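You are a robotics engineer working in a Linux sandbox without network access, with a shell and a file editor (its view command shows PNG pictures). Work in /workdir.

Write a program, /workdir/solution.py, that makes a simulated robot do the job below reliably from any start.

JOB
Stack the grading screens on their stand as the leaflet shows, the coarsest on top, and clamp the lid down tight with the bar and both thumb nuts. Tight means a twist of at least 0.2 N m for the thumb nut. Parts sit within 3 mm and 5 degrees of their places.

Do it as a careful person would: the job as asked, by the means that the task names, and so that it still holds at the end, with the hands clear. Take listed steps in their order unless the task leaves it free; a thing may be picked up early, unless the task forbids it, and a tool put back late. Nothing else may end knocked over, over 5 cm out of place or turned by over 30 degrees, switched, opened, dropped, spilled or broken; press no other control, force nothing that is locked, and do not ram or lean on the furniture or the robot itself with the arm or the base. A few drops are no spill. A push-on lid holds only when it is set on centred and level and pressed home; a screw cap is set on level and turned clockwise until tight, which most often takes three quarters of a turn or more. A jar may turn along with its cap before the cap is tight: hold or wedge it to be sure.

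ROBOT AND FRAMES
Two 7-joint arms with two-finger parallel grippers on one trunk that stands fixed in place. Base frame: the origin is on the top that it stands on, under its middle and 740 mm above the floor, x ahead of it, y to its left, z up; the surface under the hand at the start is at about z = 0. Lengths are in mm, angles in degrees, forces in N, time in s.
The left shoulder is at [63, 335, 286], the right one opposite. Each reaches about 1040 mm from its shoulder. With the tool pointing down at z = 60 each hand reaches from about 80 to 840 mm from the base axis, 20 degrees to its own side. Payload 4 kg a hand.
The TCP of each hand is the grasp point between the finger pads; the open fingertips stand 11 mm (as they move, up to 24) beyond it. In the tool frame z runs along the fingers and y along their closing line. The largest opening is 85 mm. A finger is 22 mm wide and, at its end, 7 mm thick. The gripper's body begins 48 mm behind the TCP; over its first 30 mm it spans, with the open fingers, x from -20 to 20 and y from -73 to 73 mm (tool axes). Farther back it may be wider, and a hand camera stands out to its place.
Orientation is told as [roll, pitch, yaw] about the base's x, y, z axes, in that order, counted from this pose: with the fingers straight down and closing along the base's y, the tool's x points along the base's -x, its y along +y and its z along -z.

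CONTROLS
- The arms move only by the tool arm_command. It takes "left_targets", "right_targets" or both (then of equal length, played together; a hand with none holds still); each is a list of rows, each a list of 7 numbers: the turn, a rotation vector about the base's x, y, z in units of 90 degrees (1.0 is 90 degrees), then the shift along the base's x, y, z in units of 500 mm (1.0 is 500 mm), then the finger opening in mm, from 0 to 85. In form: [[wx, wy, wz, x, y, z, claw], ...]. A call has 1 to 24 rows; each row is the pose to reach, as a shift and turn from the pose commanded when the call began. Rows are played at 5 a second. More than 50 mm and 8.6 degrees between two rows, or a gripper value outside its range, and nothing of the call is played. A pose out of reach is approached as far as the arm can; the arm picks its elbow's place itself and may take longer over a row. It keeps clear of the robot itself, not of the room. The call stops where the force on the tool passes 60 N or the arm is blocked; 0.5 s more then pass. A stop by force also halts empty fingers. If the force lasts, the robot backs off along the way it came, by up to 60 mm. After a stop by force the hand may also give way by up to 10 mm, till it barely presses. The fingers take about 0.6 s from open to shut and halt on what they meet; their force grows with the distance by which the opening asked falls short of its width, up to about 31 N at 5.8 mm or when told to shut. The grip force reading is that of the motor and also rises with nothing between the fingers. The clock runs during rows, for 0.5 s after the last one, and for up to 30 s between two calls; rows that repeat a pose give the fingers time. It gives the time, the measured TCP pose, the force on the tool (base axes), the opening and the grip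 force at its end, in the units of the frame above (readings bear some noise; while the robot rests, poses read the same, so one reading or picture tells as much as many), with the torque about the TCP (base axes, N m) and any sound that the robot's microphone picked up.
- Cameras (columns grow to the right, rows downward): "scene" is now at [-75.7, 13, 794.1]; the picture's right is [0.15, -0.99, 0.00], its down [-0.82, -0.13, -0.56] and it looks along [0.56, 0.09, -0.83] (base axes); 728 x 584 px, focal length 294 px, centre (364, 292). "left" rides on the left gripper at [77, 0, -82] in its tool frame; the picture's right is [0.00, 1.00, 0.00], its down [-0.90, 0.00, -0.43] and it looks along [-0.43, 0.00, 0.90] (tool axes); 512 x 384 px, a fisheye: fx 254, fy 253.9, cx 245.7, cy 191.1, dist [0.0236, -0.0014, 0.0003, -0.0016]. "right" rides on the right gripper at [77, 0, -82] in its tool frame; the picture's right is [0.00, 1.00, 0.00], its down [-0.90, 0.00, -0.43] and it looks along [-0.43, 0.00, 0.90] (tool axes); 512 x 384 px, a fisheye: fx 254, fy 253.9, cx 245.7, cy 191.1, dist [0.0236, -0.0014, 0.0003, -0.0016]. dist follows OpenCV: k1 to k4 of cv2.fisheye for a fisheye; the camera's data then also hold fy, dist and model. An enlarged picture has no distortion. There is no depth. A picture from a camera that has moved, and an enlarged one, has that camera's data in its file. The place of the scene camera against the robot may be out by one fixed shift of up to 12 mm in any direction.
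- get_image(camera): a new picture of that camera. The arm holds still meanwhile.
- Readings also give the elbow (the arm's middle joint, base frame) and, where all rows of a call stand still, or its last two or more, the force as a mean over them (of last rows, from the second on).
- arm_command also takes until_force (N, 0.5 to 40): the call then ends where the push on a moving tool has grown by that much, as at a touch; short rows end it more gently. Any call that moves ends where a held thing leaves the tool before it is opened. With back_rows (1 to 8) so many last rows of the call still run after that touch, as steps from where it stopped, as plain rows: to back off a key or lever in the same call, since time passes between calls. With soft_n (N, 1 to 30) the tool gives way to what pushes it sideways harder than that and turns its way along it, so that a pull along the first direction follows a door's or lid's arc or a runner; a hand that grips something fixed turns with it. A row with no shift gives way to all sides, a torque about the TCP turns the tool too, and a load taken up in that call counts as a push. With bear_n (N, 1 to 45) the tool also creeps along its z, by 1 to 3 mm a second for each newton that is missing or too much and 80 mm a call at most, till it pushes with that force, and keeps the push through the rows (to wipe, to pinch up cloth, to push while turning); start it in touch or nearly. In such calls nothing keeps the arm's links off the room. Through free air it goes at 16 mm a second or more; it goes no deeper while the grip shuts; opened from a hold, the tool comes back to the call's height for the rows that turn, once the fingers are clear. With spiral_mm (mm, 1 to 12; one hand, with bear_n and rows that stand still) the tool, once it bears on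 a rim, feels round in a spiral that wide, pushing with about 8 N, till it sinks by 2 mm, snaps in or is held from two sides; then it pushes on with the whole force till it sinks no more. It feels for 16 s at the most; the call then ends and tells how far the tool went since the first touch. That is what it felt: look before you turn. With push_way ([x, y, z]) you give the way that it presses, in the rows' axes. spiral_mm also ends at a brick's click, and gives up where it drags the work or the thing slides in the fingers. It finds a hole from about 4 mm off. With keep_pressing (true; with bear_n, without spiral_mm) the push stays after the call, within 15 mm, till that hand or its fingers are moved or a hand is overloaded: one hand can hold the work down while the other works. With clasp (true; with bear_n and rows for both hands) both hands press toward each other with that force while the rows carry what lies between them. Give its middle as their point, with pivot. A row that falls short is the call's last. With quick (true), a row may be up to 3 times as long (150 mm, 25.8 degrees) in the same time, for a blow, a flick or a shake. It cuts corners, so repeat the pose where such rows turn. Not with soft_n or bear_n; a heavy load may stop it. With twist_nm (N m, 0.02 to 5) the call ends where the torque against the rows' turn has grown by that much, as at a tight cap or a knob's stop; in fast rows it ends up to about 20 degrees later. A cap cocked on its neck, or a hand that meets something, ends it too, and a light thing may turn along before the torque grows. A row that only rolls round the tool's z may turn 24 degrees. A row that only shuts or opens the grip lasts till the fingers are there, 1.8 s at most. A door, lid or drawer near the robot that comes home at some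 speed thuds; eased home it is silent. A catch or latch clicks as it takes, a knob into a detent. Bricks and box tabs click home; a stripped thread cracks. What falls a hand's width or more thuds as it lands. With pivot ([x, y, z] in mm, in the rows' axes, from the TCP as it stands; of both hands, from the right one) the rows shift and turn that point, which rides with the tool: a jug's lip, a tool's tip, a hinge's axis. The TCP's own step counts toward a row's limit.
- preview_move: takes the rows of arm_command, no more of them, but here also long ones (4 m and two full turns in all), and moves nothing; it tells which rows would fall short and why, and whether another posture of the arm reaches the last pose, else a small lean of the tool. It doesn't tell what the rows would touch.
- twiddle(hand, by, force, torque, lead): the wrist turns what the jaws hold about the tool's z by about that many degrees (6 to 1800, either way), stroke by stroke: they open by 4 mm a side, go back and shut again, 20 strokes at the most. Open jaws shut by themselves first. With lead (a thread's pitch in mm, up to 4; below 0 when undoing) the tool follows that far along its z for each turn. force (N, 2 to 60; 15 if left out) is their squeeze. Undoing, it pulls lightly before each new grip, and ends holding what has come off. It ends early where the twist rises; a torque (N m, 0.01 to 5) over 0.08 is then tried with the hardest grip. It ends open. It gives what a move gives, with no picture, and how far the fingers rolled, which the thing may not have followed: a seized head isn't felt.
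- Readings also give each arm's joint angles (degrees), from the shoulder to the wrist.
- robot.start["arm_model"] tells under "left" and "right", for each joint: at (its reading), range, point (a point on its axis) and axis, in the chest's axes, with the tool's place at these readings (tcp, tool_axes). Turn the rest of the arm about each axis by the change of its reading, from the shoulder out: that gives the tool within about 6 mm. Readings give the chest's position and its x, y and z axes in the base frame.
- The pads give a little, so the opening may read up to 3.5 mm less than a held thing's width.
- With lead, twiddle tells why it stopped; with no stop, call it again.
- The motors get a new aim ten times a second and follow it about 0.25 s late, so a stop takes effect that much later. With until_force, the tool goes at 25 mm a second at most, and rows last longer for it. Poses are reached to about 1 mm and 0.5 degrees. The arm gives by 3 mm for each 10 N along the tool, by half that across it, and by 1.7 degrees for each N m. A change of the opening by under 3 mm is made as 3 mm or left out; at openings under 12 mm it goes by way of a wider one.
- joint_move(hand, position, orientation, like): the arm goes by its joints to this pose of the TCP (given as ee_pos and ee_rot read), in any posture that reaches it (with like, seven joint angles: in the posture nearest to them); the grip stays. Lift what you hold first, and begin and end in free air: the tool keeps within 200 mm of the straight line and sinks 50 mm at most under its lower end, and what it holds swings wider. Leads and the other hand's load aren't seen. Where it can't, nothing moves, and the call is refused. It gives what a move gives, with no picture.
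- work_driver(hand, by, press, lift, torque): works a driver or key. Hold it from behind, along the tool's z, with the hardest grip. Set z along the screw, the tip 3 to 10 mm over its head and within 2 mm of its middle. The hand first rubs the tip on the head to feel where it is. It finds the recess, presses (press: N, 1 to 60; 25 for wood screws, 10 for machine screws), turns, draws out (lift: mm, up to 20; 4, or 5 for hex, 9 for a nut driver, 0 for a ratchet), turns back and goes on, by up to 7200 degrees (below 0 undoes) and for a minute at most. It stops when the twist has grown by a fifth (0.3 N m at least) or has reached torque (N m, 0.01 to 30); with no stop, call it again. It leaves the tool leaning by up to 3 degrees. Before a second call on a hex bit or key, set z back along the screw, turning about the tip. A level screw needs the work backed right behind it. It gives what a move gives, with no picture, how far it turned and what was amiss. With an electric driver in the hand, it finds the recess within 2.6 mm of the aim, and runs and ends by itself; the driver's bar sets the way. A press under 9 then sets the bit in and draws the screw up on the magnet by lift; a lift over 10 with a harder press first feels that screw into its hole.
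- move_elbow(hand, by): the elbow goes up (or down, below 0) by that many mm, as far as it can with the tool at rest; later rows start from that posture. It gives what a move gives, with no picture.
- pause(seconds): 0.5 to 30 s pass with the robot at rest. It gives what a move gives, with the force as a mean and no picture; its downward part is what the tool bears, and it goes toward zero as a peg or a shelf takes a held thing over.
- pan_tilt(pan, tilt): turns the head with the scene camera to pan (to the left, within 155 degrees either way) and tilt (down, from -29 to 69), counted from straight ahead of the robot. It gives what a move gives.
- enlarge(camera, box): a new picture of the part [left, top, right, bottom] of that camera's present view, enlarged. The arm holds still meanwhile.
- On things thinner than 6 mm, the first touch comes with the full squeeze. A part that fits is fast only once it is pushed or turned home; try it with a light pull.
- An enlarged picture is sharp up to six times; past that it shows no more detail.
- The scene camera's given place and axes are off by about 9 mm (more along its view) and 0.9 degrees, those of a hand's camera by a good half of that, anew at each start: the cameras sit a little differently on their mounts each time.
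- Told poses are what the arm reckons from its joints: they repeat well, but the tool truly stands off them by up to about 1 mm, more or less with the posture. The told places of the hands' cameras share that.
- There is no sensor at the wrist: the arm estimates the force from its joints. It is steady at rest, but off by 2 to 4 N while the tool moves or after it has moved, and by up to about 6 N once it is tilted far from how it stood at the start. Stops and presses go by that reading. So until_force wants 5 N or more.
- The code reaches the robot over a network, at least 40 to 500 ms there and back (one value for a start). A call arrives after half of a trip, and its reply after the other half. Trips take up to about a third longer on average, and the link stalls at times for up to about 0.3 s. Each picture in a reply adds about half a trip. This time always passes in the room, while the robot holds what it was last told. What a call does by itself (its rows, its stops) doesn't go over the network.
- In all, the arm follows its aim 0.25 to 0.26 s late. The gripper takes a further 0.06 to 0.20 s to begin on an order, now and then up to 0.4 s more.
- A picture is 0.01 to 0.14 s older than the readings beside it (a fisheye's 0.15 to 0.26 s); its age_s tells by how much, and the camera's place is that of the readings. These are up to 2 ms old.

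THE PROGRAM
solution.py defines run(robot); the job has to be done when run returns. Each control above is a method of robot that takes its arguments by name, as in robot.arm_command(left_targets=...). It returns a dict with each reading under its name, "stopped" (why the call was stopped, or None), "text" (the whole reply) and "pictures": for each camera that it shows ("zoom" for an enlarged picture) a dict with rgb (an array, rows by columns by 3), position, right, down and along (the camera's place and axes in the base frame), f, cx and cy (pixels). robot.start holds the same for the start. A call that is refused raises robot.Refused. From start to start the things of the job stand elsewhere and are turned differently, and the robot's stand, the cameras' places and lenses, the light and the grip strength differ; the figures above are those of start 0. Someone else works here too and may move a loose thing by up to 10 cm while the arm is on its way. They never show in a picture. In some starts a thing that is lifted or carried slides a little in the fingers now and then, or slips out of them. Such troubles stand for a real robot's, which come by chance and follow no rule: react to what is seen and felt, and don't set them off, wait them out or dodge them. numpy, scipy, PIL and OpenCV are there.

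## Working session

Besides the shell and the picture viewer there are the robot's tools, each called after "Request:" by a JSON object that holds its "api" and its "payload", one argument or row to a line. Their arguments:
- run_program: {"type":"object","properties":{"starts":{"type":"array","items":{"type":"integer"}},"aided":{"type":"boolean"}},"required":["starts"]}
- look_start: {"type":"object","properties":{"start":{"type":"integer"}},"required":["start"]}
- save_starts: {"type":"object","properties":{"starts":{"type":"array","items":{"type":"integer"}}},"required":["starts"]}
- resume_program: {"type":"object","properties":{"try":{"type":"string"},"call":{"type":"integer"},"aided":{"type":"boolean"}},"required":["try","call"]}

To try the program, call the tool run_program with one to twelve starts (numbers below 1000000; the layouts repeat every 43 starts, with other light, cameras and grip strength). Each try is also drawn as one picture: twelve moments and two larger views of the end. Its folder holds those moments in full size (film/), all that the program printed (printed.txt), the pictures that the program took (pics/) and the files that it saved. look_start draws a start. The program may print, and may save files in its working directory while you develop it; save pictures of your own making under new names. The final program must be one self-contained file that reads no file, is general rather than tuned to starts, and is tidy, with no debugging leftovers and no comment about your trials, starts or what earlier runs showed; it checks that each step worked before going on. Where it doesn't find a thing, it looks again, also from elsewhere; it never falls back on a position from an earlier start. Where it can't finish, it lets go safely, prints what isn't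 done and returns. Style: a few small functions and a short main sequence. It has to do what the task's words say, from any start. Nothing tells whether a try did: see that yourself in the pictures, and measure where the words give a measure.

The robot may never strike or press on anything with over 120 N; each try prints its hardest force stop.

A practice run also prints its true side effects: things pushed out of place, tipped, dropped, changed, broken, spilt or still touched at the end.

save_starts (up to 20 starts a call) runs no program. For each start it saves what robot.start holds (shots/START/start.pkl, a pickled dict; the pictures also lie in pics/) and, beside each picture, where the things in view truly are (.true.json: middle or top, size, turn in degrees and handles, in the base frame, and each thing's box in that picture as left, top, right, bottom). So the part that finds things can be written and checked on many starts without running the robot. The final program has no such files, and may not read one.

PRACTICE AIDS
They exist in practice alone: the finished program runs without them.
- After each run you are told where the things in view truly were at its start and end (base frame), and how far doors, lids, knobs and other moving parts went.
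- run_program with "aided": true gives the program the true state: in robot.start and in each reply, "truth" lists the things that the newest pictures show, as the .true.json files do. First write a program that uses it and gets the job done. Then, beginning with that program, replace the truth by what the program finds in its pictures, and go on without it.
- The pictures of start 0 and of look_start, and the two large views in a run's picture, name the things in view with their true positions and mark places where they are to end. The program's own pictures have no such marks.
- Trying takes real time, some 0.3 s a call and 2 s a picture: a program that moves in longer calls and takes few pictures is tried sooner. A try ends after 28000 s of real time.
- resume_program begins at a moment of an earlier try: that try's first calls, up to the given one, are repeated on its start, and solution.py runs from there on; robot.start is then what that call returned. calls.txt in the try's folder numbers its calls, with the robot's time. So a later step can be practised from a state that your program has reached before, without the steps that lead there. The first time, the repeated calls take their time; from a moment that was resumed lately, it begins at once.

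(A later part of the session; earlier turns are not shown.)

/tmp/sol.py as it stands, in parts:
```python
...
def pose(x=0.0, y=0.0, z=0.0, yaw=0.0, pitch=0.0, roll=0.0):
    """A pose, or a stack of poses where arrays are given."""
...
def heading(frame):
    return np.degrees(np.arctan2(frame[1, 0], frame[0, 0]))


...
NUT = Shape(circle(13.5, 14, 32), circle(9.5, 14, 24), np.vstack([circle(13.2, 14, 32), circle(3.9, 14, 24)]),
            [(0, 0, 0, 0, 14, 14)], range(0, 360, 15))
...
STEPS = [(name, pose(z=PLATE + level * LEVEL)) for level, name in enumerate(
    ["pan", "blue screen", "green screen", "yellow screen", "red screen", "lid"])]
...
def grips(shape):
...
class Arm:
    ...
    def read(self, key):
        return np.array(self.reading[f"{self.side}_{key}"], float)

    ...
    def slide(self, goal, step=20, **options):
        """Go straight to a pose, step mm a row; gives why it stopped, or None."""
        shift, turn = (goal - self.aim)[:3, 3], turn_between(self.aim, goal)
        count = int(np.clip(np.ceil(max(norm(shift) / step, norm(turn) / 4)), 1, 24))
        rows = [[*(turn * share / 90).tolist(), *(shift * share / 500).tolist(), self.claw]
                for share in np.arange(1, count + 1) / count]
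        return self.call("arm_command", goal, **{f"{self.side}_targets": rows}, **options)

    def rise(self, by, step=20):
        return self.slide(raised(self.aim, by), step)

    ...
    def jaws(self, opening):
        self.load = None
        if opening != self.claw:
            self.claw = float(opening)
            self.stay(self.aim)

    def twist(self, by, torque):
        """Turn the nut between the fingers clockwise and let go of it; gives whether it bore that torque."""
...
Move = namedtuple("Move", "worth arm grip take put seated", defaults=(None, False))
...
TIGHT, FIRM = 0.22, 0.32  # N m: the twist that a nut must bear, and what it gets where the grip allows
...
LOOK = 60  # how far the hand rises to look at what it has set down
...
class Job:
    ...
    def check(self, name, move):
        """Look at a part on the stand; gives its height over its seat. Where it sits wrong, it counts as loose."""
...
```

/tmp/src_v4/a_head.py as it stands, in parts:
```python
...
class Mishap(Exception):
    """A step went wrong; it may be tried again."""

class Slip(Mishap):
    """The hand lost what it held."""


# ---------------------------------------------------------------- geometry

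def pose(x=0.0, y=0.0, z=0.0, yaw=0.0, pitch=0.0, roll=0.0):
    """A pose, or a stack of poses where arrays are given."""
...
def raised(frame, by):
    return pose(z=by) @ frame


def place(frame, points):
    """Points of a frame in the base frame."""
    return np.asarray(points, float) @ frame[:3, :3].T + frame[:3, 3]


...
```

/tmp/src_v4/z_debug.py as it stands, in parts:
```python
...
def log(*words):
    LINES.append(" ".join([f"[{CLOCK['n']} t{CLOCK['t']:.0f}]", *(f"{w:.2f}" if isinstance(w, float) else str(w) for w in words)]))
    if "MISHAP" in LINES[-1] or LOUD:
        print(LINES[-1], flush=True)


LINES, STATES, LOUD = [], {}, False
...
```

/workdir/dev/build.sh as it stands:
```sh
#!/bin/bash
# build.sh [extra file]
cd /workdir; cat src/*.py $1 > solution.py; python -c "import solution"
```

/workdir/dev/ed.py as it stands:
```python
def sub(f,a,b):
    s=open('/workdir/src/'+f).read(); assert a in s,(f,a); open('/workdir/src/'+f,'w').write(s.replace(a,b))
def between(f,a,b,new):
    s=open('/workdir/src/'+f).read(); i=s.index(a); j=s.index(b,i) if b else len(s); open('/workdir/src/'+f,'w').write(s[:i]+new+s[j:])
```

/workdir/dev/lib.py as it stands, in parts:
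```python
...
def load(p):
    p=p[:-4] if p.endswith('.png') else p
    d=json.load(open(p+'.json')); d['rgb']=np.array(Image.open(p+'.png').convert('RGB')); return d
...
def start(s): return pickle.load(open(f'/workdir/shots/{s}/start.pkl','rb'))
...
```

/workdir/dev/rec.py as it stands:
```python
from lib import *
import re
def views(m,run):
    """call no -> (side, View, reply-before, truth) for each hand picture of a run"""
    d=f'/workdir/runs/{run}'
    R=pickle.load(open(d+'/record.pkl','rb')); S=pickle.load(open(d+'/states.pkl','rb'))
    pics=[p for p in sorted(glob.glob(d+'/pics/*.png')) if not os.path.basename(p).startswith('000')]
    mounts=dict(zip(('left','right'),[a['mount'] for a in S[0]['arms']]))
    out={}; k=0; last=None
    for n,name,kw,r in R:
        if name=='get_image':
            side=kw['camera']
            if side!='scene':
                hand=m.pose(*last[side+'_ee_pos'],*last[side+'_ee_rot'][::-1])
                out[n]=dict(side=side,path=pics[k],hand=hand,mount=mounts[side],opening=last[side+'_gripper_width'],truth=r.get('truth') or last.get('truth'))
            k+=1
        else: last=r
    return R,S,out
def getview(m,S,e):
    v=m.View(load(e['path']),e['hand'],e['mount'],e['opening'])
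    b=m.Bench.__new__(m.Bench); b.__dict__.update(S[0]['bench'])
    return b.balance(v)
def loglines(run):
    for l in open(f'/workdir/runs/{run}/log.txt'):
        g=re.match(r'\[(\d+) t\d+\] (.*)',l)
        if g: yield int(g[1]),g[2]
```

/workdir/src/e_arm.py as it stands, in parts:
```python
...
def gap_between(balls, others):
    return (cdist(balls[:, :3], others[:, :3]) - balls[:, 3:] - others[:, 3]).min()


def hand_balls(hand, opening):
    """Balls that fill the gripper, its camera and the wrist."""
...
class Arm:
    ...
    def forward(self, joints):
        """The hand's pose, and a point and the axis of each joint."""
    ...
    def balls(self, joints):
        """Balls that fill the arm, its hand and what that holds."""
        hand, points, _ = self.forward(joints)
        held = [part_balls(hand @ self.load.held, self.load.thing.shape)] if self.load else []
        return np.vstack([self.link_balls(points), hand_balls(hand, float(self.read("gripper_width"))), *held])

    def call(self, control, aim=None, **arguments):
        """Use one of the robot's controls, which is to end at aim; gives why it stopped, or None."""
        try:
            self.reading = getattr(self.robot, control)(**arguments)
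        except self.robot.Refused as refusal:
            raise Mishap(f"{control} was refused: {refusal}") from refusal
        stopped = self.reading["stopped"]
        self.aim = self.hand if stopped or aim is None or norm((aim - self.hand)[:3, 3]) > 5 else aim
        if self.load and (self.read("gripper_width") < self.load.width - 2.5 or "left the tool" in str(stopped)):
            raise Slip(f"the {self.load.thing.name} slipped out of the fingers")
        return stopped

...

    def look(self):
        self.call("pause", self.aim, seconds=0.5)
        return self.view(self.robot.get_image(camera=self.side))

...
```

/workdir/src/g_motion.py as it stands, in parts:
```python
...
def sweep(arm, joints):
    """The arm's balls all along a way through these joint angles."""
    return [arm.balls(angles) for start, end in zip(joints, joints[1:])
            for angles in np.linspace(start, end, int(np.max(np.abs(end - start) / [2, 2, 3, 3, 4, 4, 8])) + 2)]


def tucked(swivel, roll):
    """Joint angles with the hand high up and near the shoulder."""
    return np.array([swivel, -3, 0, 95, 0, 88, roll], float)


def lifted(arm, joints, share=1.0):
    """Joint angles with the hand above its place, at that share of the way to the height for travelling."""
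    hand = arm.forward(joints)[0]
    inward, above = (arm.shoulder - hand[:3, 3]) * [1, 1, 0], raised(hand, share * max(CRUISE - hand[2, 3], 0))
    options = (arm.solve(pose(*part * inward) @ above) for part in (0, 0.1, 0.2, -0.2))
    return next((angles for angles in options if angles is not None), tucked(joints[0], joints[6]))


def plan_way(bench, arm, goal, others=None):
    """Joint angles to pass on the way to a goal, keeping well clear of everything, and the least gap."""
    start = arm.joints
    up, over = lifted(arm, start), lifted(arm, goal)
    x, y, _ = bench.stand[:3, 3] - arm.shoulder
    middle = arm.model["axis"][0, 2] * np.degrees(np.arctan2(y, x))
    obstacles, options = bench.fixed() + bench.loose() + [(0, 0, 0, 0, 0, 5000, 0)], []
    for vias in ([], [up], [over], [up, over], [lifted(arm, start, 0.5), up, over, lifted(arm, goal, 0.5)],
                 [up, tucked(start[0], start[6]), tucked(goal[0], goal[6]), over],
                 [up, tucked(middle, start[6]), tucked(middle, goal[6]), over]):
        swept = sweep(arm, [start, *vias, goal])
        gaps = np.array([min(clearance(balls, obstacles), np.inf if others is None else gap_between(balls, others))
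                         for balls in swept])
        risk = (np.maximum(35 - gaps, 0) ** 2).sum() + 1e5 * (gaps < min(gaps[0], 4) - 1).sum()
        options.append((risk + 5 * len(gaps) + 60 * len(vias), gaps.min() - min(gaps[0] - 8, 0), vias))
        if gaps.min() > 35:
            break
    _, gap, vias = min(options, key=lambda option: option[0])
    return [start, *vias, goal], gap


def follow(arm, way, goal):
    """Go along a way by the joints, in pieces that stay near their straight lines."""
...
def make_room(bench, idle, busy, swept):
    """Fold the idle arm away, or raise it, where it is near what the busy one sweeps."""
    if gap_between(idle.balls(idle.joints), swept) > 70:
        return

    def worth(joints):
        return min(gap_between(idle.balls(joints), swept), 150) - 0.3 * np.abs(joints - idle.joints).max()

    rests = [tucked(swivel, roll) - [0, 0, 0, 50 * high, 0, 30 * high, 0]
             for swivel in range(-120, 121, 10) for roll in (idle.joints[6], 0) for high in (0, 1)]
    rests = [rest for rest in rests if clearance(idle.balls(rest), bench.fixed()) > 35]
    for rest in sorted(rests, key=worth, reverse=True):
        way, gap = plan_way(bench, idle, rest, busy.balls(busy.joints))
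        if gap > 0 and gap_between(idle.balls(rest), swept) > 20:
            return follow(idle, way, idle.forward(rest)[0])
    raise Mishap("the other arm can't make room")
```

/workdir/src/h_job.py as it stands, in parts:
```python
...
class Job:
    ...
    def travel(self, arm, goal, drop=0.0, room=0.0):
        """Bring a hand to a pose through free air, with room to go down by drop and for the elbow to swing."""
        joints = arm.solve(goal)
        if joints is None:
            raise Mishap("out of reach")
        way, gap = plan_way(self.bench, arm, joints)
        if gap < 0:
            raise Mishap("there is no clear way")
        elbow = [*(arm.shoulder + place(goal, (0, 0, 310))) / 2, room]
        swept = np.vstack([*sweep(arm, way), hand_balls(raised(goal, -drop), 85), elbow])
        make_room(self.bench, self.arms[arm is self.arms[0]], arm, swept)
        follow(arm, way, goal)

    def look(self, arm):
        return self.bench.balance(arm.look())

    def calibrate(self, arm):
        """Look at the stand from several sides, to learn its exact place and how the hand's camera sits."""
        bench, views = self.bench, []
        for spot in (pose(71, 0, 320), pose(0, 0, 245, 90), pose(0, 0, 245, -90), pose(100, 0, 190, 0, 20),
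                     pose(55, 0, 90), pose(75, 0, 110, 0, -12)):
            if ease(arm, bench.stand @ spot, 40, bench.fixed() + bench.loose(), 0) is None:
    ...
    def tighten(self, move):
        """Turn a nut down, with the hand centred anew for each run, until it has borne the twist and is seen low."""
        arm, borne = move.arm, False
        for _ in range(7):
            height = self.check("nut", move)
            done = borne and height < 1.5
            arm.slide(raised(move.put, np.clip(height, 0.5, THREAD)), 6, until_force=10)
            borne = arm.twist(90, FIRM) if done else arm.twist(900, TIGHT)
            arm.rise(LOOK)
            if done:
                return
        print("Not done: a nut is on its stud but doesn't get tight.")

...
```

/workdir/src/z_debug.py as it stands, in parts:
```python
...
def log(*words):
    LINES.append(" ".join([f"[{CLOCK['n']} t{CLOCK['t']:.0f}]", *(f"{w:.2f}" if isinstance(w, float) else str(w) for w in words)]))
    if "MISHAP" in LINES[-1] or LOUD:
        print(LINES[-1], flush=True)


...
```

```bash
cd /workdir; python - <<'E'
import sys; sys.path.insert(0,'dev')
from ed import *
sub('a_head.py','''class Slip(Mishap):
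    """The hand lost what it held."""
''','''class Slip(Mishap):
    """The hand lost what it held."""


class Refusal(Mishap):
    """The robot would not make a move."""
''')
sub('e_arm.py','raise Mishap(f"{control} was refused: {refusal}") from refusal','raise Refusal(f"{control} was refused: {refusal}") from refusal')
sub('g_motion.py','''def plan_way(bench, arm, goal, others=None):
    """Joint angles to pass on the way to a goal, keeping well clear of everything, and the least gap."""
''','''def plan_way(bench, arm, goal, others=None, least=0):
    """Joint angles to pass on the way to a goal, at least so many and well clear of everything, and the least gap."""
''')
sub('g_motion.py','''    for vias in ([], [up], [over], [up, over], [lifted(arm, start, 0.5), up, over, lifted(arm, goal, 0.5)],
                 [up, tucked(start[0], start[6]), tucked(goal[0], goal[6]), over],
                 [up, tucked(middle, start[6]), tucked(middle, goal[6]), over]):
''','''    ways = [[], [up], [over], [up, over], [lifted(arm, start, 0.5), up, over, lifted(arm, goal, 0.5)],
            [up, tucked(start[0], start[6]), tucked(goal[0], goal[6]), over],
            [up, tucked(middle, start[6]), tucked(middle, goal[6]), over]]
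    for vias in ways[skip:]:
''')
sub('g_motion.py','''def plan_way(bench, arm, goal, others=None, least=0):
    """Joint angles to pass on the way to a goal, at least so many and well clear of everything, and the least gap."""
''','''def plan_way(bench, arm, goal, others=None, skip=0):
    """Joint angles to pass on a clear way to a goal, and the least gap; so many of the shortest ways are skipped."""
''')
between('h_job.py','''        way, gap = plan_way(self.bench, arm, joints)''','''    def look(self''','''        elbow = [*(arm.shoulder + place(goal, (0, 0, 310))) / 2, room]
        for skip in (0, 3, 5, 6):
            way, gap = plan_way(self.bench, arm, joints, skip=skip)
            if gap < 0:
                break
            swept = np.vstack([*sweep(arm, way), hand_balls(raised(goal, -drop), 85), elbow])
            make_room(self.bench, self.arms[arm is self.arms[0]], arm, swept)
            with suppress(Refusal):
                return follow(arm, way, goal)
            log("REFUSED", skip, len(way))
        raise Mishap("there is no clear way")

''')
sub('h_job.py','done = borne and height < 1.5','done = borne and height < 3')
sub('g_motion.py','''        if gap > 0 and gap_between(idle.balls(rest), swept) > 20:
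            return follow(idle, way, idle.forward(rest)[0])
''','''        if gap > 0 and gap_between(idle.balls(rest), swept) > 20:
            with suppress(Refusal):
                return follow(idle, way, idle.forward(rest)[0])
''')
sub('z_debug.py','if "MISHAP" in LINES[-1] or LOUD','if "MISHAP" in LINES[-1] or "REFUSED" in LINES[-1] or LOUD')
E
dev/build.sh; OMP_NUM_THREADS=1 python dev/dry.py 0 3 18 | cut -c1-250
```

```text
0 cpu9 t376 gap(10, '0r') self85 6bar:l SHIFT w-11 l10
3 cpu12 t310 gap(11, '2r') self122 2green:r w-14 l20
18 cpu20 t364 gap(23, '1r') self138 0pan:r SHIFT w-12 l30 | 1blue:r SHIFT w-3 l0
```

```bash
cd /workdir; tail -3 runs/025_start90/calls.txt; cat > /tmp/x.py <<'E'


RESUME, LOUD = ("025_start90", 8, "mid"), True


def experiment(job):
    arm, g = job.arms[1], grips(NUT)[0]
    job.bench.mounted = STEPS[:8]
    for k in (7, 8):
        put = arm.stand @ STEPS[k][1] @ g.frame
        move = Move(0, arm, g, None, put, True)
        h = job.check("nut", move)
        arm.slide(raised(put, 0.5), 6, until_force=10)
        arm.twist(360, 0.2)
        print(arm.reading["text"][-700:])
        arm.rise(LOOK)
E
dev/build.sh /tmp/x.py
```

```text
320 987.1 s arm_command
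321 987.9 s arm_command
322 988.8 s arm_command
```

Request:
{"api": "resume_program", "payload": {
  "try": "025_start90",
  "call": 322,
  "aided": true
}}

```text
start 90: the program ran to its end; ended at 1028 s after 14 calls; force stops 0; side effects: none; picture: runs/026_start90/film.png
truly, at the start (base frame, mm): catch pan middle [409.0, -225.0, 16.0], turned -100.0 degrees; blue grading screen middle [456.0, 206.0, 16.0], turned 153.0 degrees; green grading screen middle [217.0, -361.0, 16.0], turned -179.0 degrees; yellow grading screen middle [464.0, 15.0, 16.0], turned -12.0 degrees; red grading screen middle [157.0, -123.0, 16.0], turned -158.0 degrees; screen lid middle [213.0, 106.0, 12.0], turned -61.0 degrees; clamp bar middle [636.0, 116.0, 7.0], turned -108.0 degrees; thumb nut middle [211.0, 283.0, 7.0], turned 155.0 degrees; thumb nut middle [358.0, -402.0, 7.0], turned -166.0 degrees; grading leaflet middle [640.0, -250.0, 133.0], turned -90.0 degrees
truly, at the end (base frame, mm): catch pan middle [329.0, -9.0, 32.0], turned -90.0 degrees; blue grading screen middle [328.0, -10.0, 58.0], turned -90.0 degrees; green grading screen middle [328.0, -10.0, 84.0], turned -90.0 degrees; yellow grading screen middle [329.0, -10.0, 110.0], turned -90.0 degrees; red grading screen middle [329.0, -10.0, 136.0], turned -90.0 degrees; screen lid middle [346.0, -10.0, 158.0], turned 59.0 degrees; clamp bar middle [346.0, -10.0, 177.0], turned -90.0 degrees; thumb nut middle [346.0, -84.0, 191.0], turned 146.0 degrees; thumb nut middle [346.0, 64.0, 191.0], turned -158.0 degrees; grading leaflet middle [640.0, -250.0, 133.0], turned -90.0 degrees
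[3 t992] check nut True (0.0 0.1 0.8 | -0.0 0.0 -0.0) 0.83
[5 t1006] twiddle the twist at the wrist rose to the torque asked for 1.00 (346.2 64.5 210.1 | 173.4 0.1 0.0) [ 54.4  28.9   0.8  86.5  -0.4  64.6 -60.1]
 -1.62, 1.7]
left_torque: [0.08, 0.2, 0.09]
left_gripper_width: 48.0
left_gripper_force: 0.1
left_joint angles: [43.0, -3.0, 2.9, 45.0, -0.1, 58.2, -139.1]
left_elbow: [47.8, 349.1, 705.9]
right_ee_pos: [346.2, 64.5, 210.0]
right_ee_rot: [0.0, 0.1, 173.4]
right_force: [1.8, 0.5, 0.6]
right_mean force: [1.65, 0.43, 0.56]
right_torque: [-0.15, 0.34, -0.12]
right_gripper_width: 48.4
right_gripper_force: 0.1
right_joint angles: [54.4, 28.9, 0.8, 86.5, -0.4, 64.6, -60.1]
right_elbow: [183.2, -168.1, 653.9]
right joints allow a turn about the tool's z of: [170.0, -290.0]
chest position: [0.1, -0.1, 285.6]
chest axes: [[1.0, 0.0, 0.0], [0.0, 1.0, 0.0], [0.0, 0.0, 1.0]]
head pan, tilt: [-10.9, 64.0]
[10 t1012] check nut True (-0.0 -0.1 0.5 | 0.0 -0.0 0.0) 0.72
[12 t1026] twiddle the twist at the wrist rose to the torque asked for 2.00 (346.4 -83.4 210.0 | 176.7 0.1 0.1) [ 41.8  15.7   1.6 107.3  -0.4  57.  -43.4]
, 1.65]
left_torque: [0.06, 0.17, 0.11]
left_gripper_width: 48.0
left_gripper_force: 0.0
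left_joint angles: [43.0, -3.0, 2.9, 45.0, -0.1, 58.2, -139.1]
left_elbow: [47.8, 349.1, 705.9]
right_ee_pos: [346.4, -83.4, 210.0]
right_ee_rot: [0.1, 0.1, 176.7]
right_force: [0.1, -1.1, 1.4]
right_mean force: [-0.09, -1.26, 1.46]
right_torque: [0.14, 0.03, -0.11]
right_gripper_width: 48.4
right_gripper_force: 0.0
right_joint angles: [41.8, 15.7, 1.6, 107.3, -0.4, 57.0, -43.4]
right_elbow: [149.0, -258.0, 691.0]
right joints allow a turn about the tool's z of: [200.0, -290.0]
chest position: [0.1, -0.1, 285.6]
chest axes: [[1.0, 0.0, 0.0], [0.0, 1.0, 0.0], [0.0, 0.0, 1.0]]
head pan, tilt: [-10.9, 64.0]
```

```bash
cd /workdir; python - <<'E'
import sys; sys.path.insert(0,'dev')
from rec import *
for run in ('025_start90','025_start89','025_start87','025_start60','025_start92'):
    R=pickle.load(open(f'runs/{run}/record.pkl','rb'))
    print(run); last=None
    for n,name,kw,r in R:
        if name=='twiddle': print('   ',n,kw['by'],kw['torque'],'rolled',r.get('fingers rolled'),'stop',bool(r['stopped']), 'yaw',r[kw['hand']+'_ee_rot'][2],'tq',r[kw['hand']+'_torque'][2],end=' -> '); last=n
        if name=='get_image' and last:
            print([ (round(t['middle'][1]),round(t['middle'][2],2),t.get('turn',t.get('turned'))) for t in r['truth'] if 'nut' in t['name'] and t['middle'][2]>100]); last=None
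    print()
print([t for t in r.get('truth',[]) if 'nut' in t['name']][:1])
for n,name,kw,r in R[::-1]:
    if name=='get_image': print([t for t in r['truth'] if 'nut' in t['name']][0]); break
for n,name,kw,r in R[::-1]:
    if name=='twiddle': print([l for l in r['text'].splitlines() if not l.startswith(('left','right_joint','chest'))]); break
E
```

```text
025_start90
    246 900 0.22 rolled 870.0 stop False yaw 30.4 tq 0.0 -> Traceback (most recent call last):
  File "<stdin>", line 9, in <module>
KeyError: 'middle'
```

```bash
cd /workdir; python - <<'E'
import sys; sys.path.insert(0,'dev')
from rec import *
R=pickle.load(open(f'runs/025_start90/record.pkl','rb'))
for n,name,kw,r in R[::-1]:
    if name=='get_image': print([t for t in r['truth'] if 'nut' in t['name']][0]); break
for n,name,kw,r in R[::-1]:
    if name=='twiddle': print([l for l in r['text'].splitlines() if not l.startswith(('left','right_joint','chest'))]); break
E
```

```text
{'name': 'thumb nut', 'centre': [346.0, -84.0, 191.0], 'size': [27.0, 27.0, 14.0], 'yaw': 150.0, 'tilt': 0, 'foot_top_z': [184.0, 198.0]}
['time: 984.8', 'right_ee_pos: [346.2, -83.3, 209.5]', 'right_ee_rot: [0.1, -0.3, 175.6]', 'right_force: [0.4, 2.4, 0.2]', 'right_mean force: [0.27, 2.41, 0.3]', 'right_torque: [-0.25, 0.16, -0.04]', 'right_gripper_width: 41.2', 'right_gripper_force: 0.1', 'right_elbow: [151.0, -258.9, 689.8]', 'head pan, tilt: [-10.9, 64.0]', 'fingers rolled: 1.0', 'strokes: 2', 'stopped: the twist at the wrist rose to the torque asked for']
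```

```bash
cd /workdir; cat > dev/nuts.py <<'E'
import sys; sys.path.insert(0,'/workdir/dev')
from rec import *
for run in sys.argv[1:]:
    R=pickle.load(open(f'/workdir/runs/{run}/record.pkl','rb'))
    print(run); last=None
    for n,name,kw,r in R:
        if name=='twiddle':
            if last: print()
            print('   ',n,kw['by'],kw['torque'],'rolled',r.get('fingers rolled'),'strokes',r.get('strokes'),'stop',bool(r['stopped']), 'yaw',r[kw['hand']+'_ee_rot'][2],'tq',r[kw['hand']+'_torque'][2],end=' -> '); last=n
        if name=='get_image' and last:
            print([(round(t['centre'][1]),t['centre'][2],t['yaw']) for t in r['truth'] if 'nut' in t['name'] and t['centre'][2]>100]); last=None
    print()
E
python dev/nuts.py 025_start90 025_start89 025_start87 025_start60 025_start92
```

```text
025_start90
    246 900 0.22 rolled 870.0 strokes 6 stop False yaw 30.4 tq 0.0 -> [(64, 196.0, 60.0)]
    254 900 0.22 rolled 870.0 strokes 6 stop False yaw 30.6 tq -0.02 -> [(64, 193.0, -90.0)]
    262 900 0.22 rolled 394.0 strokes 5 stop True yaw -176.9 tq 0.06 -> [(64, 191.0, -148.0)]
    269 90 0.32 rolled 1.0 strokes 2 stop True yaw 179.6 tq 0.03 -> [(64, 191.0, -150.0)]
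    292 900 0.22 rolled 900.0 strokes 6 stop False yaw 0.4 tq -0.02 -> [(-84, 196.0, -28.0), (64, 191.0, -150.0)]
    301 900 0.22 rolled 900.0 strokes 6 stop False yaw 0.5 tq -0.01 -> [(-84, 193.0, 151.0), (64, 191.0, -150.0)]
    310 900 0.22 rolled 331.0 strokes 4 stop True yaw 60.9 tq -0.07 -> [(-84, 191.0, 150.0), (64, 191.0, -150.0)]
    318 90 0.32 rolled 1.0 strokes 2 stop True yaw 175.6 tq -0.04 -> 
025_start89
    218 900 0.22 rolled 900.0 strokes 6 stop False yaw 44.6 tq 0.0 -> [(-276, 196.0, -48.0)]
    225 900 0.22 rolled 900.0 strokes 6 stop False yaw 44.7 tq 0.01 -> [(-276, 193.0, 134.0)]
    232 900 0.22 rolled 350.0 strokes 4 stop True yaw 102.9 tq -0.04 -> [(-276, 191.0, 132.0)]
    239 90 0.32 rolled 1.0 strokes 2 stop True yaw -136.4 tq -0.19 -> [(-276, 191.0, 133.0)]
    261 900 0.22 rolled 900.0 strokes 6 stop False yaw 44.4 tq -0.05 -> [(-380, 196.0, -135.0), (-276, 191.0, 133.0)]
    268 900 0.22 rolled 900.0 strokes 6 stop False yaw 44.6 tq -0.22 -> [(-380, 193.0, 44.0), (-276, 191.0, 133.0)]
    275 900 0.22 rolled 340.0 strokes 4 stop True yaw 99.5 tq 0.02 -> [(-380, 191.0, 39.0), (-276, 191.0, 133.0)]
    282 90 0.32 rolled 2.0 strokes 2 stop True yaw -141.5 tq -0.03 -> 
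025_start87
    233 900 0.22 rolled 900.0 strokes 6 stop False yaw -0.1 tq 0.0 -> [(64, 196.0, 61.0)]
    240 900 0.22 rolled 900.0 strokes 6 stop False yaw -0.4 tq -0.03 -> [(64, 193.0, -119.0)]
    247 900 0.22 rolled 334.0 strokes 4 stop True yaw 64.2 tq -0.05 -> [(64, 191.0, -116.0)]
    254 90 0.32 rolled 60.0 strokes 4 stop True yaw 178.5 tq 0.02 -> [(64, 191.0, -118.0)]
    277 900 0.22 rolled 900.0 strokes 6 stop False yaw 0.8 tq 0.02 -> [(64, 191.0, -118.0), (-84, 196.0, -45.0)]
    286 900 0.22 rolled 900.0 strokes 6 stop False yaw 1.0 tq -0.13 -> [(64, 191.0, -118.0), (-84, 193.0, 136.0)]
    295 900 0.22 rolled 343.0 strokes 4 stop True yaw 42.0 tq -0.06 -> [(64, 191.0, -118.0), (-84, 191.0, 132.0)]
    303 90 0.32 rolled 21.0 strokes 2 stop True yaw 155.6 tq -0.13 -> 
025_start60
    238 900 0.22 rolled 900.0 strokes 6 stop False yaw -0.2 tq 0.1 -> [(64, 196.0, 179.0)]
    245 900 0.22 rolled 900.0 strokes 6 stop False yaw -0.2 tq -0.09 -> [(64, 193.0, 0.0)]
    252 900 0.22 rolled 334.0 strokes 4 stop True yaw 60.5 tq 0.13 -> [(64, 191.0, 1.0)]
    259 90 0.32 rolled 90.0 strokes 4 stop False yaw 146.2 tq 0.11 -> [(64, 191.0, 0.0)]
    295 900 0.22 rolled 900.0 strokes 6 stop False yaw 0.3 tq 0.02 -> [(64, 191.0, 0.0), (-84, 196.0, 150.0)]
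    304 900 0.22 rolled 900.0 strokes 6 stop False yaw 0.1 tq 0.07 -> [(64, 191.0, 0.0), (-84, 193.0, -30.0)]
    313 900 0.22 rolled 332.0 strokes 4 stop True yaw 50.8 tq 0.06 -> [(64, 191.0, 0.0), (-84, 191.0, -40.0)]
    321 90 0.32 rolled 90.0 strokes 2 stop False yaw 90.3 tq 0.06 -> 
025_start92
    235 900 0.22 rolled 870.0 strokes 6 stop False yaw 30.2 tq -0.07 -> [(64, 196.0, 92.0)]
    243 900 0.22 rolled 870.0 strokes 6 stop False yaw 30.1 tq -0.01 -> [(64, 193.0, -59.0)]
    251 900 0.22 rolled 394.0 strokes 5 stop True yaw -175.4 tq 0.03 -> [(64, 191.0, -115.0)]
    258 900 0.22 rolled 0.0 strokes 2 stop True yaw -179.0 tq -0.01 -> [(64, 191.0, -116.0)]
    265 900 0.22 rolled 0.0 strokes 2 stop True yaw 179.8 tq -0.06 -> [(64, 191.0, -116.0)]
    272 900 0.22 rolled 0.0 strokes 2 stop True yaw -179.7 tq 0.12 -> [(64, 191.0, -116.0)]
    279 900 0.22 rolled 1.0 strokes 2 stop True yaw 179.7 tq 0.03 -> [(64, 191.0, -116.0)]
    286 900 0.22 rolled 0.0 strokes 2 stop True yaw -179.5 tq -0.07 -> [(64, 191.0, -117.0)]
    308 900 0.22 rolled 900.0 strokes 6 stop False yaw 0.2 tq 0.14 -> [(-84, 196.0, 142.0), (64, 191.0, -117.0)]
    317 900 0.22 rolled 900.0 strokes 6 stop False yaw 0.0 tq 0.03 -> [(-84, 193.0, -36.0), (64, 191.0, -117.0)]
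    326 900 0.22 rolled 332.0 strokes 4 stop True yaw 45.8 tq -0.01 -> [(-84, 191.0, -45.0), (64, 191.0, -117.0)]
    334 90 0.32 rolled 12.0 strokes 2 stop True yaw 168.0 tq 0.07 -> 
```

```bash
cd /workdir; cat > /tmp/x.py <<'E'


RESUME, LOUD = ("025_start90", 7, "mid"), True


def nut_yaw(job, arm):
    r = job.robot.get_image(camera=arm.side)
    return [(t["centre"][2], t["yaw"]) for t in r["truth"] if "nut" in t["name"] and t["centre"][2] > 100]


def experiment(job):
    arm = job.arms[1]
    home = arm.hand
    arm.twist(370, TIGHT)
    print(nut_yaw(job, arm))
    arm.slide(pose(346.2, 64.2, 210.5, 179))
    arm.jaws(0)
    print("grip", arm.read("gripper_force"), arm.read("gripper_width"))
    for k in range(24):
        arm.slide(arm.aim @ pose(yaw=-3))
        print(f"aim {heading(arm.aim):.1f} hand {heading(arm.hand):.1f} tq {arm.read('torque')[2]:.2f}", nut_yaw(job, arm))
    arm.jaws(48)
    print(f"open tq {arm.read('torque')[2]:.2f}", nut_yaw(job, arm))
E
dev/build.sh /tmp/x.py
```

```text
(no output)
```

Request:
{"api": "resume_program", "payload": {
  "try": "025_start90",
  "call": 261,
  "aided": true
}}

```text
start 90: the program ran to its end; ended at 725 s after 55 calls; force stops 0; side effects: none; picture: runs/027_start90/film.png
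truly, at the start (base frame, mm): catch pan middle [409.0, -225.0, 16.0], turned -100.0 degrees; blue grading screen middle [456.0, 206.0, 16.0], turned 153.0 degrees; green grading screen middle [217.0, -361.0, 16.0], turned -179.0 degrees; yellow grading screen middle [464.0, 15.0, 16.0], turned -12.0 degrees; red grading screen middle [157.0, -123.0, 16.0], turned -158.0 degrees; screen lid middle [213.0, 106.0, 12.0], turned -61.0 degrees; clamp bar middle [636.0, 116.0, 7.0], turned -108.0 degrees; thumb nut middle [211.0, 283.0, 7.0], turned 155.0 degrees; thumb nut middle [358.0, -402.0, 7.0], turned -166.0 degrees; grading leaflet middle [640.0, -250.0, 133.0], turned -90.0 degrees
truly, at the end (base frame, mm): catch pan middle [329.0, -9.0, 32.0], turned -90.0 degrees; blue grading screen middle [328.0, -10.0, 58.0], turned -90.0 degrees; green grading screen middle [328.0, -10.0, 84.0], turned -90.0 degrees; yellow grading screen middle [329.0, -10.0, 110.0], turned -90.0 degrees; red grading screen middle [329.0, -10.0, 136.0], turned -90.0 degrees; screen lid middle [346.0, -10.0, 158.0], turned 59.0 degrees; clamp bar middle [346.0, -10.0, 177.0], turned -90.0 degrees; thumb nut middle [211.0, 283.0, 7.0], turned 155.0 degrees; thumb nut middle [346.0, 64.0, 191.0], turned -149.0 degrees; grading leaflet middle [640.0, -250.0, 133.0], turned -90.0 degrees
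[1 t698] twiddle None 370.00 (345.7 64.5 210.7 | 169.9 0.0 0.1) [ 63.8  29.   15.3  86.9  -8.1  65.2 -57.1]
[(191.0, -100.0)]
grip 41.7 27.6
aim 176.0 hand 176.0 tq -0.11 [(191.0, -103.0)]
aim 173.0 hand 173.0 tq -0.17 [(191.0, -106.0)]
aim 170.0 hand 170.1 tq -0.14 [(191.0, -109.0)]
aim 167.0 hand 166.9 tq 0.00 [(191.0, -112.0)]
aim 164.0 hand 164.0 tq -0.03 [(191.0, -115.0)]
aim 161.0 hand 160.9 tq -0.08 [(191.0, -118.0)]
aim 158.0 hand 157.9 tq -0.01 [(191.0, -121.0)]
aim 155.0 hand 155.1 tq 0.09 [(191.0, -124.0)]
aim 152.0 hand 152.1 tq 0.04 [(191.0, -127.0)]
aim 149.0 hand 149.0 tq 0.08 [(191.0, -130.0)]
aim 146.0 hand 145.8 tq -0.01 [(191.0, -133.0)]
aim 143.0 hand 142.8 tq -0.04 [(191.0, -136.0)]
aim 140.0 hand 140.0 tq -0.01 [(191.0, -139.0)]
aim 137.0 hand 137.4 tq 0.08 [(191.0, -142.0)]
aim 134.0 hand 134.2 tq 0.00 [(191.0, -142.0)]
aim 131.0 hand 131.2 tq 0.02 [(191.0, -142.0)]
aim 128.0 hand 128.1 tq 0.12 [(191.0, -143.0)]
aim 125.0 hand 125.6 tq 0.12 [(191.0, -145.0)]
aim 122.0 hand 122.6 tq 0.35 [(191.0, -146.0)]
aim 119.0 hand 120.0 tq 0.66 [(191.0, -148.0)]
aim 116.0 hand 116.9 tq 0.69 [(191.0, -149.0)]
aim 113.0 hand 113.9 tq 0.51 [(191.0, -149.0)]
aim 110.0 hand 110.5 tq 0.43 [(191.0, -149.0)]
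aim 107.0 hand 107.5 tq 0.25 [(191.0, -149.0)]
open tq -0.11 [(191.0, -149.0)]
```

```bash
cd /workdir; python - <<'E'
import sys; sys.path.insert(0,'dev')
from rec import *
R=pickle.load(open(f'runs/025_start90/record.pkl','rb'))
for n,name,kw,r in R:
    if name=='get_image' and n>235: print(n,[(t['name'][-4:],t['centre'],t['yaw'],t['tilt']) for t in r['truth'] if t['name'] in('clamp bar',)])
E
cat > /tmp/x.py <<'E'


RESUME, LOUD = ("025_start90", 8, "mid"), True


def nut_yaw(job, arm):
    r = job.robot.get_image(camera=arm.side)
    return [t["yaw"] for t in r["truth"] if "nut" in t["name"] and t["centre"][2] > 100 and abs(t["centre"][1] - arm.aim[1, 3]) < 20]


def experiment(job):
    arm, g = job.arms[1], grips(NUT)[0]
    job.bench.mounted = STEPS[:8]
    for k in (7, 8):
        put = arm.stand @ STEPS[k][1] @ g.frame
        move = Move(0, arm, g, None, put, True)
        h = job.check("nut", move)
        arm.slide(raised(put, 0.5), 6, until_force=10)
        print("before", nut_yaw(job, arm), arm.read('torque')[2])
        arm.jaws(0)
        print("grip", arm.read("gripper_force"), arm.read("gripper_width"), nut_yaw(job, arm), arm.read('torque')[2])
        for k in range(18):
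            arm.slide(arm.aim @ pose(yaw=-2))
            print(f"aim {heading(arm.aim):.1f} hand {heading(arm.hand):.1f} w {arm.read('gripper_width')} tq {arm.read('torque')[2]:.2f}", nut_yaw(job, arm))
        arm.jaws(48)
        print(f"open tq {arm.read('torque')[2]:.2f}", nut_yaw(job, arm))
        arm.rise(LOOK)
E
dev/build.sh /tmp/x.py
```

```text
239 [(' bar', [346.0, -10.0, 177.0], -90.0, 0)]
243 [(' bar', [346.0, -10.0, 177.0], -90.0, 0)]
252 [(' bar', [346.0, -10.0, 177.0], -90.0, 0)]
260 [(' bar', [346.0, -10.0, 177.0], -90.0, 0)]
267 [(' bar', [346.0, -10.0, 177.0], -90.0, 0)]
276 [(' bar', [346.0, -10.0, 177.0], -90.0, 0)]
285 [(' bar', [346.0, -10.0, 177.0], -90.0, 0)]
289 [(' bar', [346.0, -10.0, 177.0], -90.0, 0)]
299 [(' bar', [346.0, -10.0, 177.0], -90.0, 0)]
308 [(' bar', [346.0, -10.0, 177.0], -90.0, 0)]
316 [(' bar', [346.0, -10.0, 177.0], -90.0, 0)]
```

Request:
{"api": "resume_program", "payload": {
  "try": "025_start90",
  "call": 322,
  "aided": true
}}

```text
start 90: the program ran to its end; ended at 1041 s after 92 calls; force stops 0; side effects: none; picture: runs/028_start90/film.png
truly, at the start (base frame, mm): catch pan middle [409.0, -225.0, 16.0], turned -100.0 degrees; blue grading screen middle [456.0, 206.0, 16.0], turned 153.0 degrees; green grading screen middle [217.0, -361.0, 16.0], turned -179.0 degrees; yellow grading screen middle [464.0, 15.0, 16.0], turned -12.0 degrees; red grading screen middle [157.0, -123.0, 16.0], turned -158.0 degrees; screen lid middle [213.0, 106.0, 12.0], turned -61.0 degrees; clamp bar middle [636.0, 116.0, 7.0], turned -108.0 degrees; thumb nut middle [211.0, 283.0, 7.0], turned 155.0 degrees; thumb nut middle [358.0, -402.0, 7.0], turned -166.0 degrees; grading leaflet middle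 [640.0, -250.0, 133.0], turned -90.0 degrees
truly, at the end (base frame, mm): catch pan middle [329.0, -9.0, 32.0], turned -90.0 degrees; blue grading screen middle [328.0, -10.0, 58.0], turned -90.0 degrees; green grading screen middle [328.0, -10.0, 84.0], turned -90.0 degrees; yellow grading screen middle [329.0, -10.0, 110.0], turned -90.0 degrees; red grading screen middle [329.0, -10.0, 136.0], turned -90.0 degrees; screen lid middle [346.0, -10.0, 158.0], turned 59.0 degrees; clamp bar middle [346.0, -10.0, 177.0], turned -90.0 degrees; thumb nut middle [346.0, -84.0, 191.0], turned 146.0 degrees; thumb nut middle [346.0, 64.0, 191.0], turned -159.0 degrees; grading leaflet middle [640.0, -250.0, 133.0], turned -90.0 degrees
[3 t992] check nut True (0.0 0.0 0.8 | -0.0 0.0 -0.0) 0.80
before [-150.0] -0.01
grip 41.6 26.7 [-150.0] -0.19
aim 178.2 hand 178.5 w 26.7 tq 0.19 [-152.0]
aim 176.2 hand 176.9 w 26.7 tq 0.21 [-153.0]
aim 174.2 hand 174.7 w 27.2 tq 0.38 [-155.0]
aim 172.2 hand 172.9 w 27.2 tq 0.43 [-156.0]
aim 170.2 hand 171.1 w 27.2 tq 0.39 [-157.0]
aim 168.2 hand 169.0 w 27.2 tq 0.68 [-158.0]
aim 166.2 hand 167.2 w 27.6 tq 0.71 [-159.0]
aim 164.2 hand 164.9 w 27.6 tq 0.54 [-159.0]
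aim 162.2 hand 163.0 w 27.6 tq 0.56 [-159.0]
aim 160.2 hand 161.0 w 28.0 tq 0.52 [-159.0]
aim 158.2 hand 158.9 w 28.0 tq 0.52 [-159.0]
aim 156.2 hand 156.7 w 28.0 tq 0.27 [-159.0]
aim 154.2 hand 154.9 w 28.0 tq 0.21 [-159.0]
aim 152.2 hand 152.7 w 28.0 tq 0.20 [-159.0]
aim 150.2 hand 150.6 w 27.6 tq 0.20 [-159.0]
aim 148.2 hand 148.3 w 27.6 tq 0.23 [-159.0]
aim 146.2 hand 146.4 w 27.6 tq 0.13 [-159.0]
aim 144.2 hand 144.5 w 27.2 tq 0.07 [-159.0]
open tq -0.05 [-159.0]
[49 t1018] check nut True (-0.0 -0.0 0.6 | 0.0 0.0 0.0) 0.75
before [146.0] -0.16
grip 41.8 27.2 [146.0] -0.61
aim 178.2 hand 178.6 w 27.2 tq 0.14 [146.0]
aim 176.2 hand 176.8 w 27.2 tq 0.33 [146.0]
aim 174.2 hand 174.9 w 27.2 tq 0.42 [146.0]
aim 172.2 hand 173.2 w 27.2 tq 0.45 [146.0]
aim 170.2 hand 171.2 w 27.6 tq 0.51 [146.0]
aim 168.2 hand 168.9 w 27.6 tq 0.40 [146.0]
aim 166.2 hand 166.9 w 27.6 tq 0.42 [146.0]
aim 164.2 hand 164.8 w 28.0 tq 0.36 [146.0]
aim 162.2 hand 162.7 w 28.0 tq 0.32 [146.0]
aim 160.2 hand 160.9 w 28.0 tq 0.33 [146.0]
aim 158.2 hand 158.7 w 28.0 tq 0.35 [146.0]
aim 156.2 hand 156.6 w 28.0 tq 0.18 [146.0]
aim 154.2 hand 154.4 w 27.6 tq 0.20 [146.0]
aim 152.2 hand 152.5 w 27.6 tq 0.09 [146.0]
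aim 150.2 hand 150.4 w 27.6 tq -0.02 [146.0]
aim 148.2 hand 148.5 w 27.2 tq 0.15 [146.0]
aim 146.2 hand 146.8 w 27.2 tq 0.24 [146.0]
aim 144.2 hand 145.0 w 27.2 tq 0.34 [146.0]
open tq -0.04 [146.0]
```

```bash
cd /workdir; cat > dev/x_rounds.py <<'E'


import os
RESUME, LOUD = (open("/workdir/dev/which.txt").read().strip(), 8, "mid"), False


def nut_yaw(job, arm):
    r = job.robot.get_image(camera=arm.side)
    return [t["yaw"] for t in r["truth"] if "nut" in t["name"] and t["centre"][2] > 100 and np.hypot(*(np.array(t["centre"][:2]) - arm.aim[:2, 3])) < 20][0]


def experiment(job):
    arm, g = job.arms[1], grips(NUT)[0]
    job.bench.mounted = STEPS[:8]
    for rnd in range(4):
        for k in (7, 8):
            put = arm.stand @ STEPS[k][1] @ g.frame
            move = Move(0, arm, g, None, put, True)
            h = job.check("nut", move)
            arm.slide(raised(put, 0.5), 6, until_force=10)
            y0 = nut_yaw(job, arm)
            if rnd < 3:
                ok = arm.twist(90, FIRM)
                print(rnd, k, ok, job.robot.record[-2][3].get("fingers rolled"), "nut turned", y0 - nut_yaw(job, arm))
            else:
                arm.jaws(0)
                out = [f"grip {arm.read('gripper_force')}"]
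                for _ in range(16):
                    arm.slide(arm.aim @ pose(yaw=-2.5))
                    out.append(f"{arm.read('torque')[2]:.2f}/{y0 - nut_yaw(job, arm):.0f}")
                arm.jaws(48)
                print(k, *out, f"open {arm.read('torque')[2]:.2f}")
            arm.rise(LOOK)
E
echo 025_start60 > dev/which.txt; dev/build.sh dev/x_rounds.py; for s in 60 59 87 56 88; do echo $s $(tail -1 runs/025_start$s/calls.txt); done
```

```text
60 325 1027.6 s arm_command
59 328 1081.1 s arm_command
87 307 992.3 s arm_command
56 337 1018.5 s arm_command
88 292 967.8 s arm_command
```

Request:
{"api": "resume_program", "payload": {
  "try": "025_start60",
  "call": 325,
  "aided": true
}}

```text
start 60: the program ran to its end; ended at 1215 s after 134 calls; force stops 0; side effects: none; picture: runs/029_start60/film.png
truly, at the start (base frame, mm): catch pan middle [442.0, -269.0, 16.0], turned -76.0 degrees; blue grading screen middle [255.0, 189.0, 16.0], turned 113.0 degrees; green grading screen middle [219.0, 6.0, 16.0], turned 152.0 degrees; yellow grading screen middle [559.0, 194.0, 16.0], turned -107.0 degrees; red grading screen middle [258.0, -239.0, 16.0], turned -155.0 degrees; screen lid middle [243.0, 350.0, 12.0], turned 78.0 degrees; clamp bar middle [478.0, -41.0, 7.0], turned -88.0 degrees; thumb nut middle [414.0, 254.0, 7.0], turned 87.0 degrees; thumb nut middle [370.0, -453.0, 7.0], turned 69.0 degrees; grading leaflet middle [643.0, -254.0, 133.0], turned -92.0 degrees
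truly, at the end (base frame, mm): catch pan middle [329.0, -10.0, 32.0], turned -90.0 degrees; blue grading screen middle [328.0, -10.0, 58.0], turned -90.0 degrees; green grading screen middle [328.0, -10.0, 84.0], turned -90.0 degrees; yellow grading screen middle [328.0, -10.0, 110.0], turned -90.0 degrees; red grading screen middle [328.0, -10.0, 136.0], turned -90.0 degrees; screen lid middle [346.0, -10.0, 158.0], turned -176.0 degrees; clamp bar middle [346.0, -10.0, 177.0], turned 90.0 degrees; thumb nut middle [346.0, 64.0, 191.0], turned -8.0 degrees; thumb nut middle [346.0, -84.0, 191.0], turned -40.0 degrees; grading leaflet middle [643.0, -254.0, 133.0], turned -92.0 degrees; scrap tray middle [306.0, 490.0, 11.0], turned -90.0 degrees
0 7 True 1.0 nut turned 8.0
0 8 True 11.0 nut turned 0.0
1 7 True 11.0 nut turned 0.0
1 8 True 8.0 nut turned -1.0
2 7 True 2.0 nut turned 0.0
2 8 True 8.0 nut turned 0.0
7 grip 26.8 0.11/0 -0.04/0 0.09/0 0.31/0 0.43/0 0.34/0 0.32/0 0.25/0 0.14/0 0.19/0 0.10/0 0.09/0 0.04/0 -0.03/0 0.15/0 0.19/0 open -0.09
8 grip 26.7 0.12/0 0.10/0 0.09/0 0.30/1 0.41/1 0.43/2 0.37/2 0.23/2 0.29/2 0.15/2 -0.01/2 -0.01/2 0.18/2 0.12/2 0.12/2 0.28/2 open 0.07
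```

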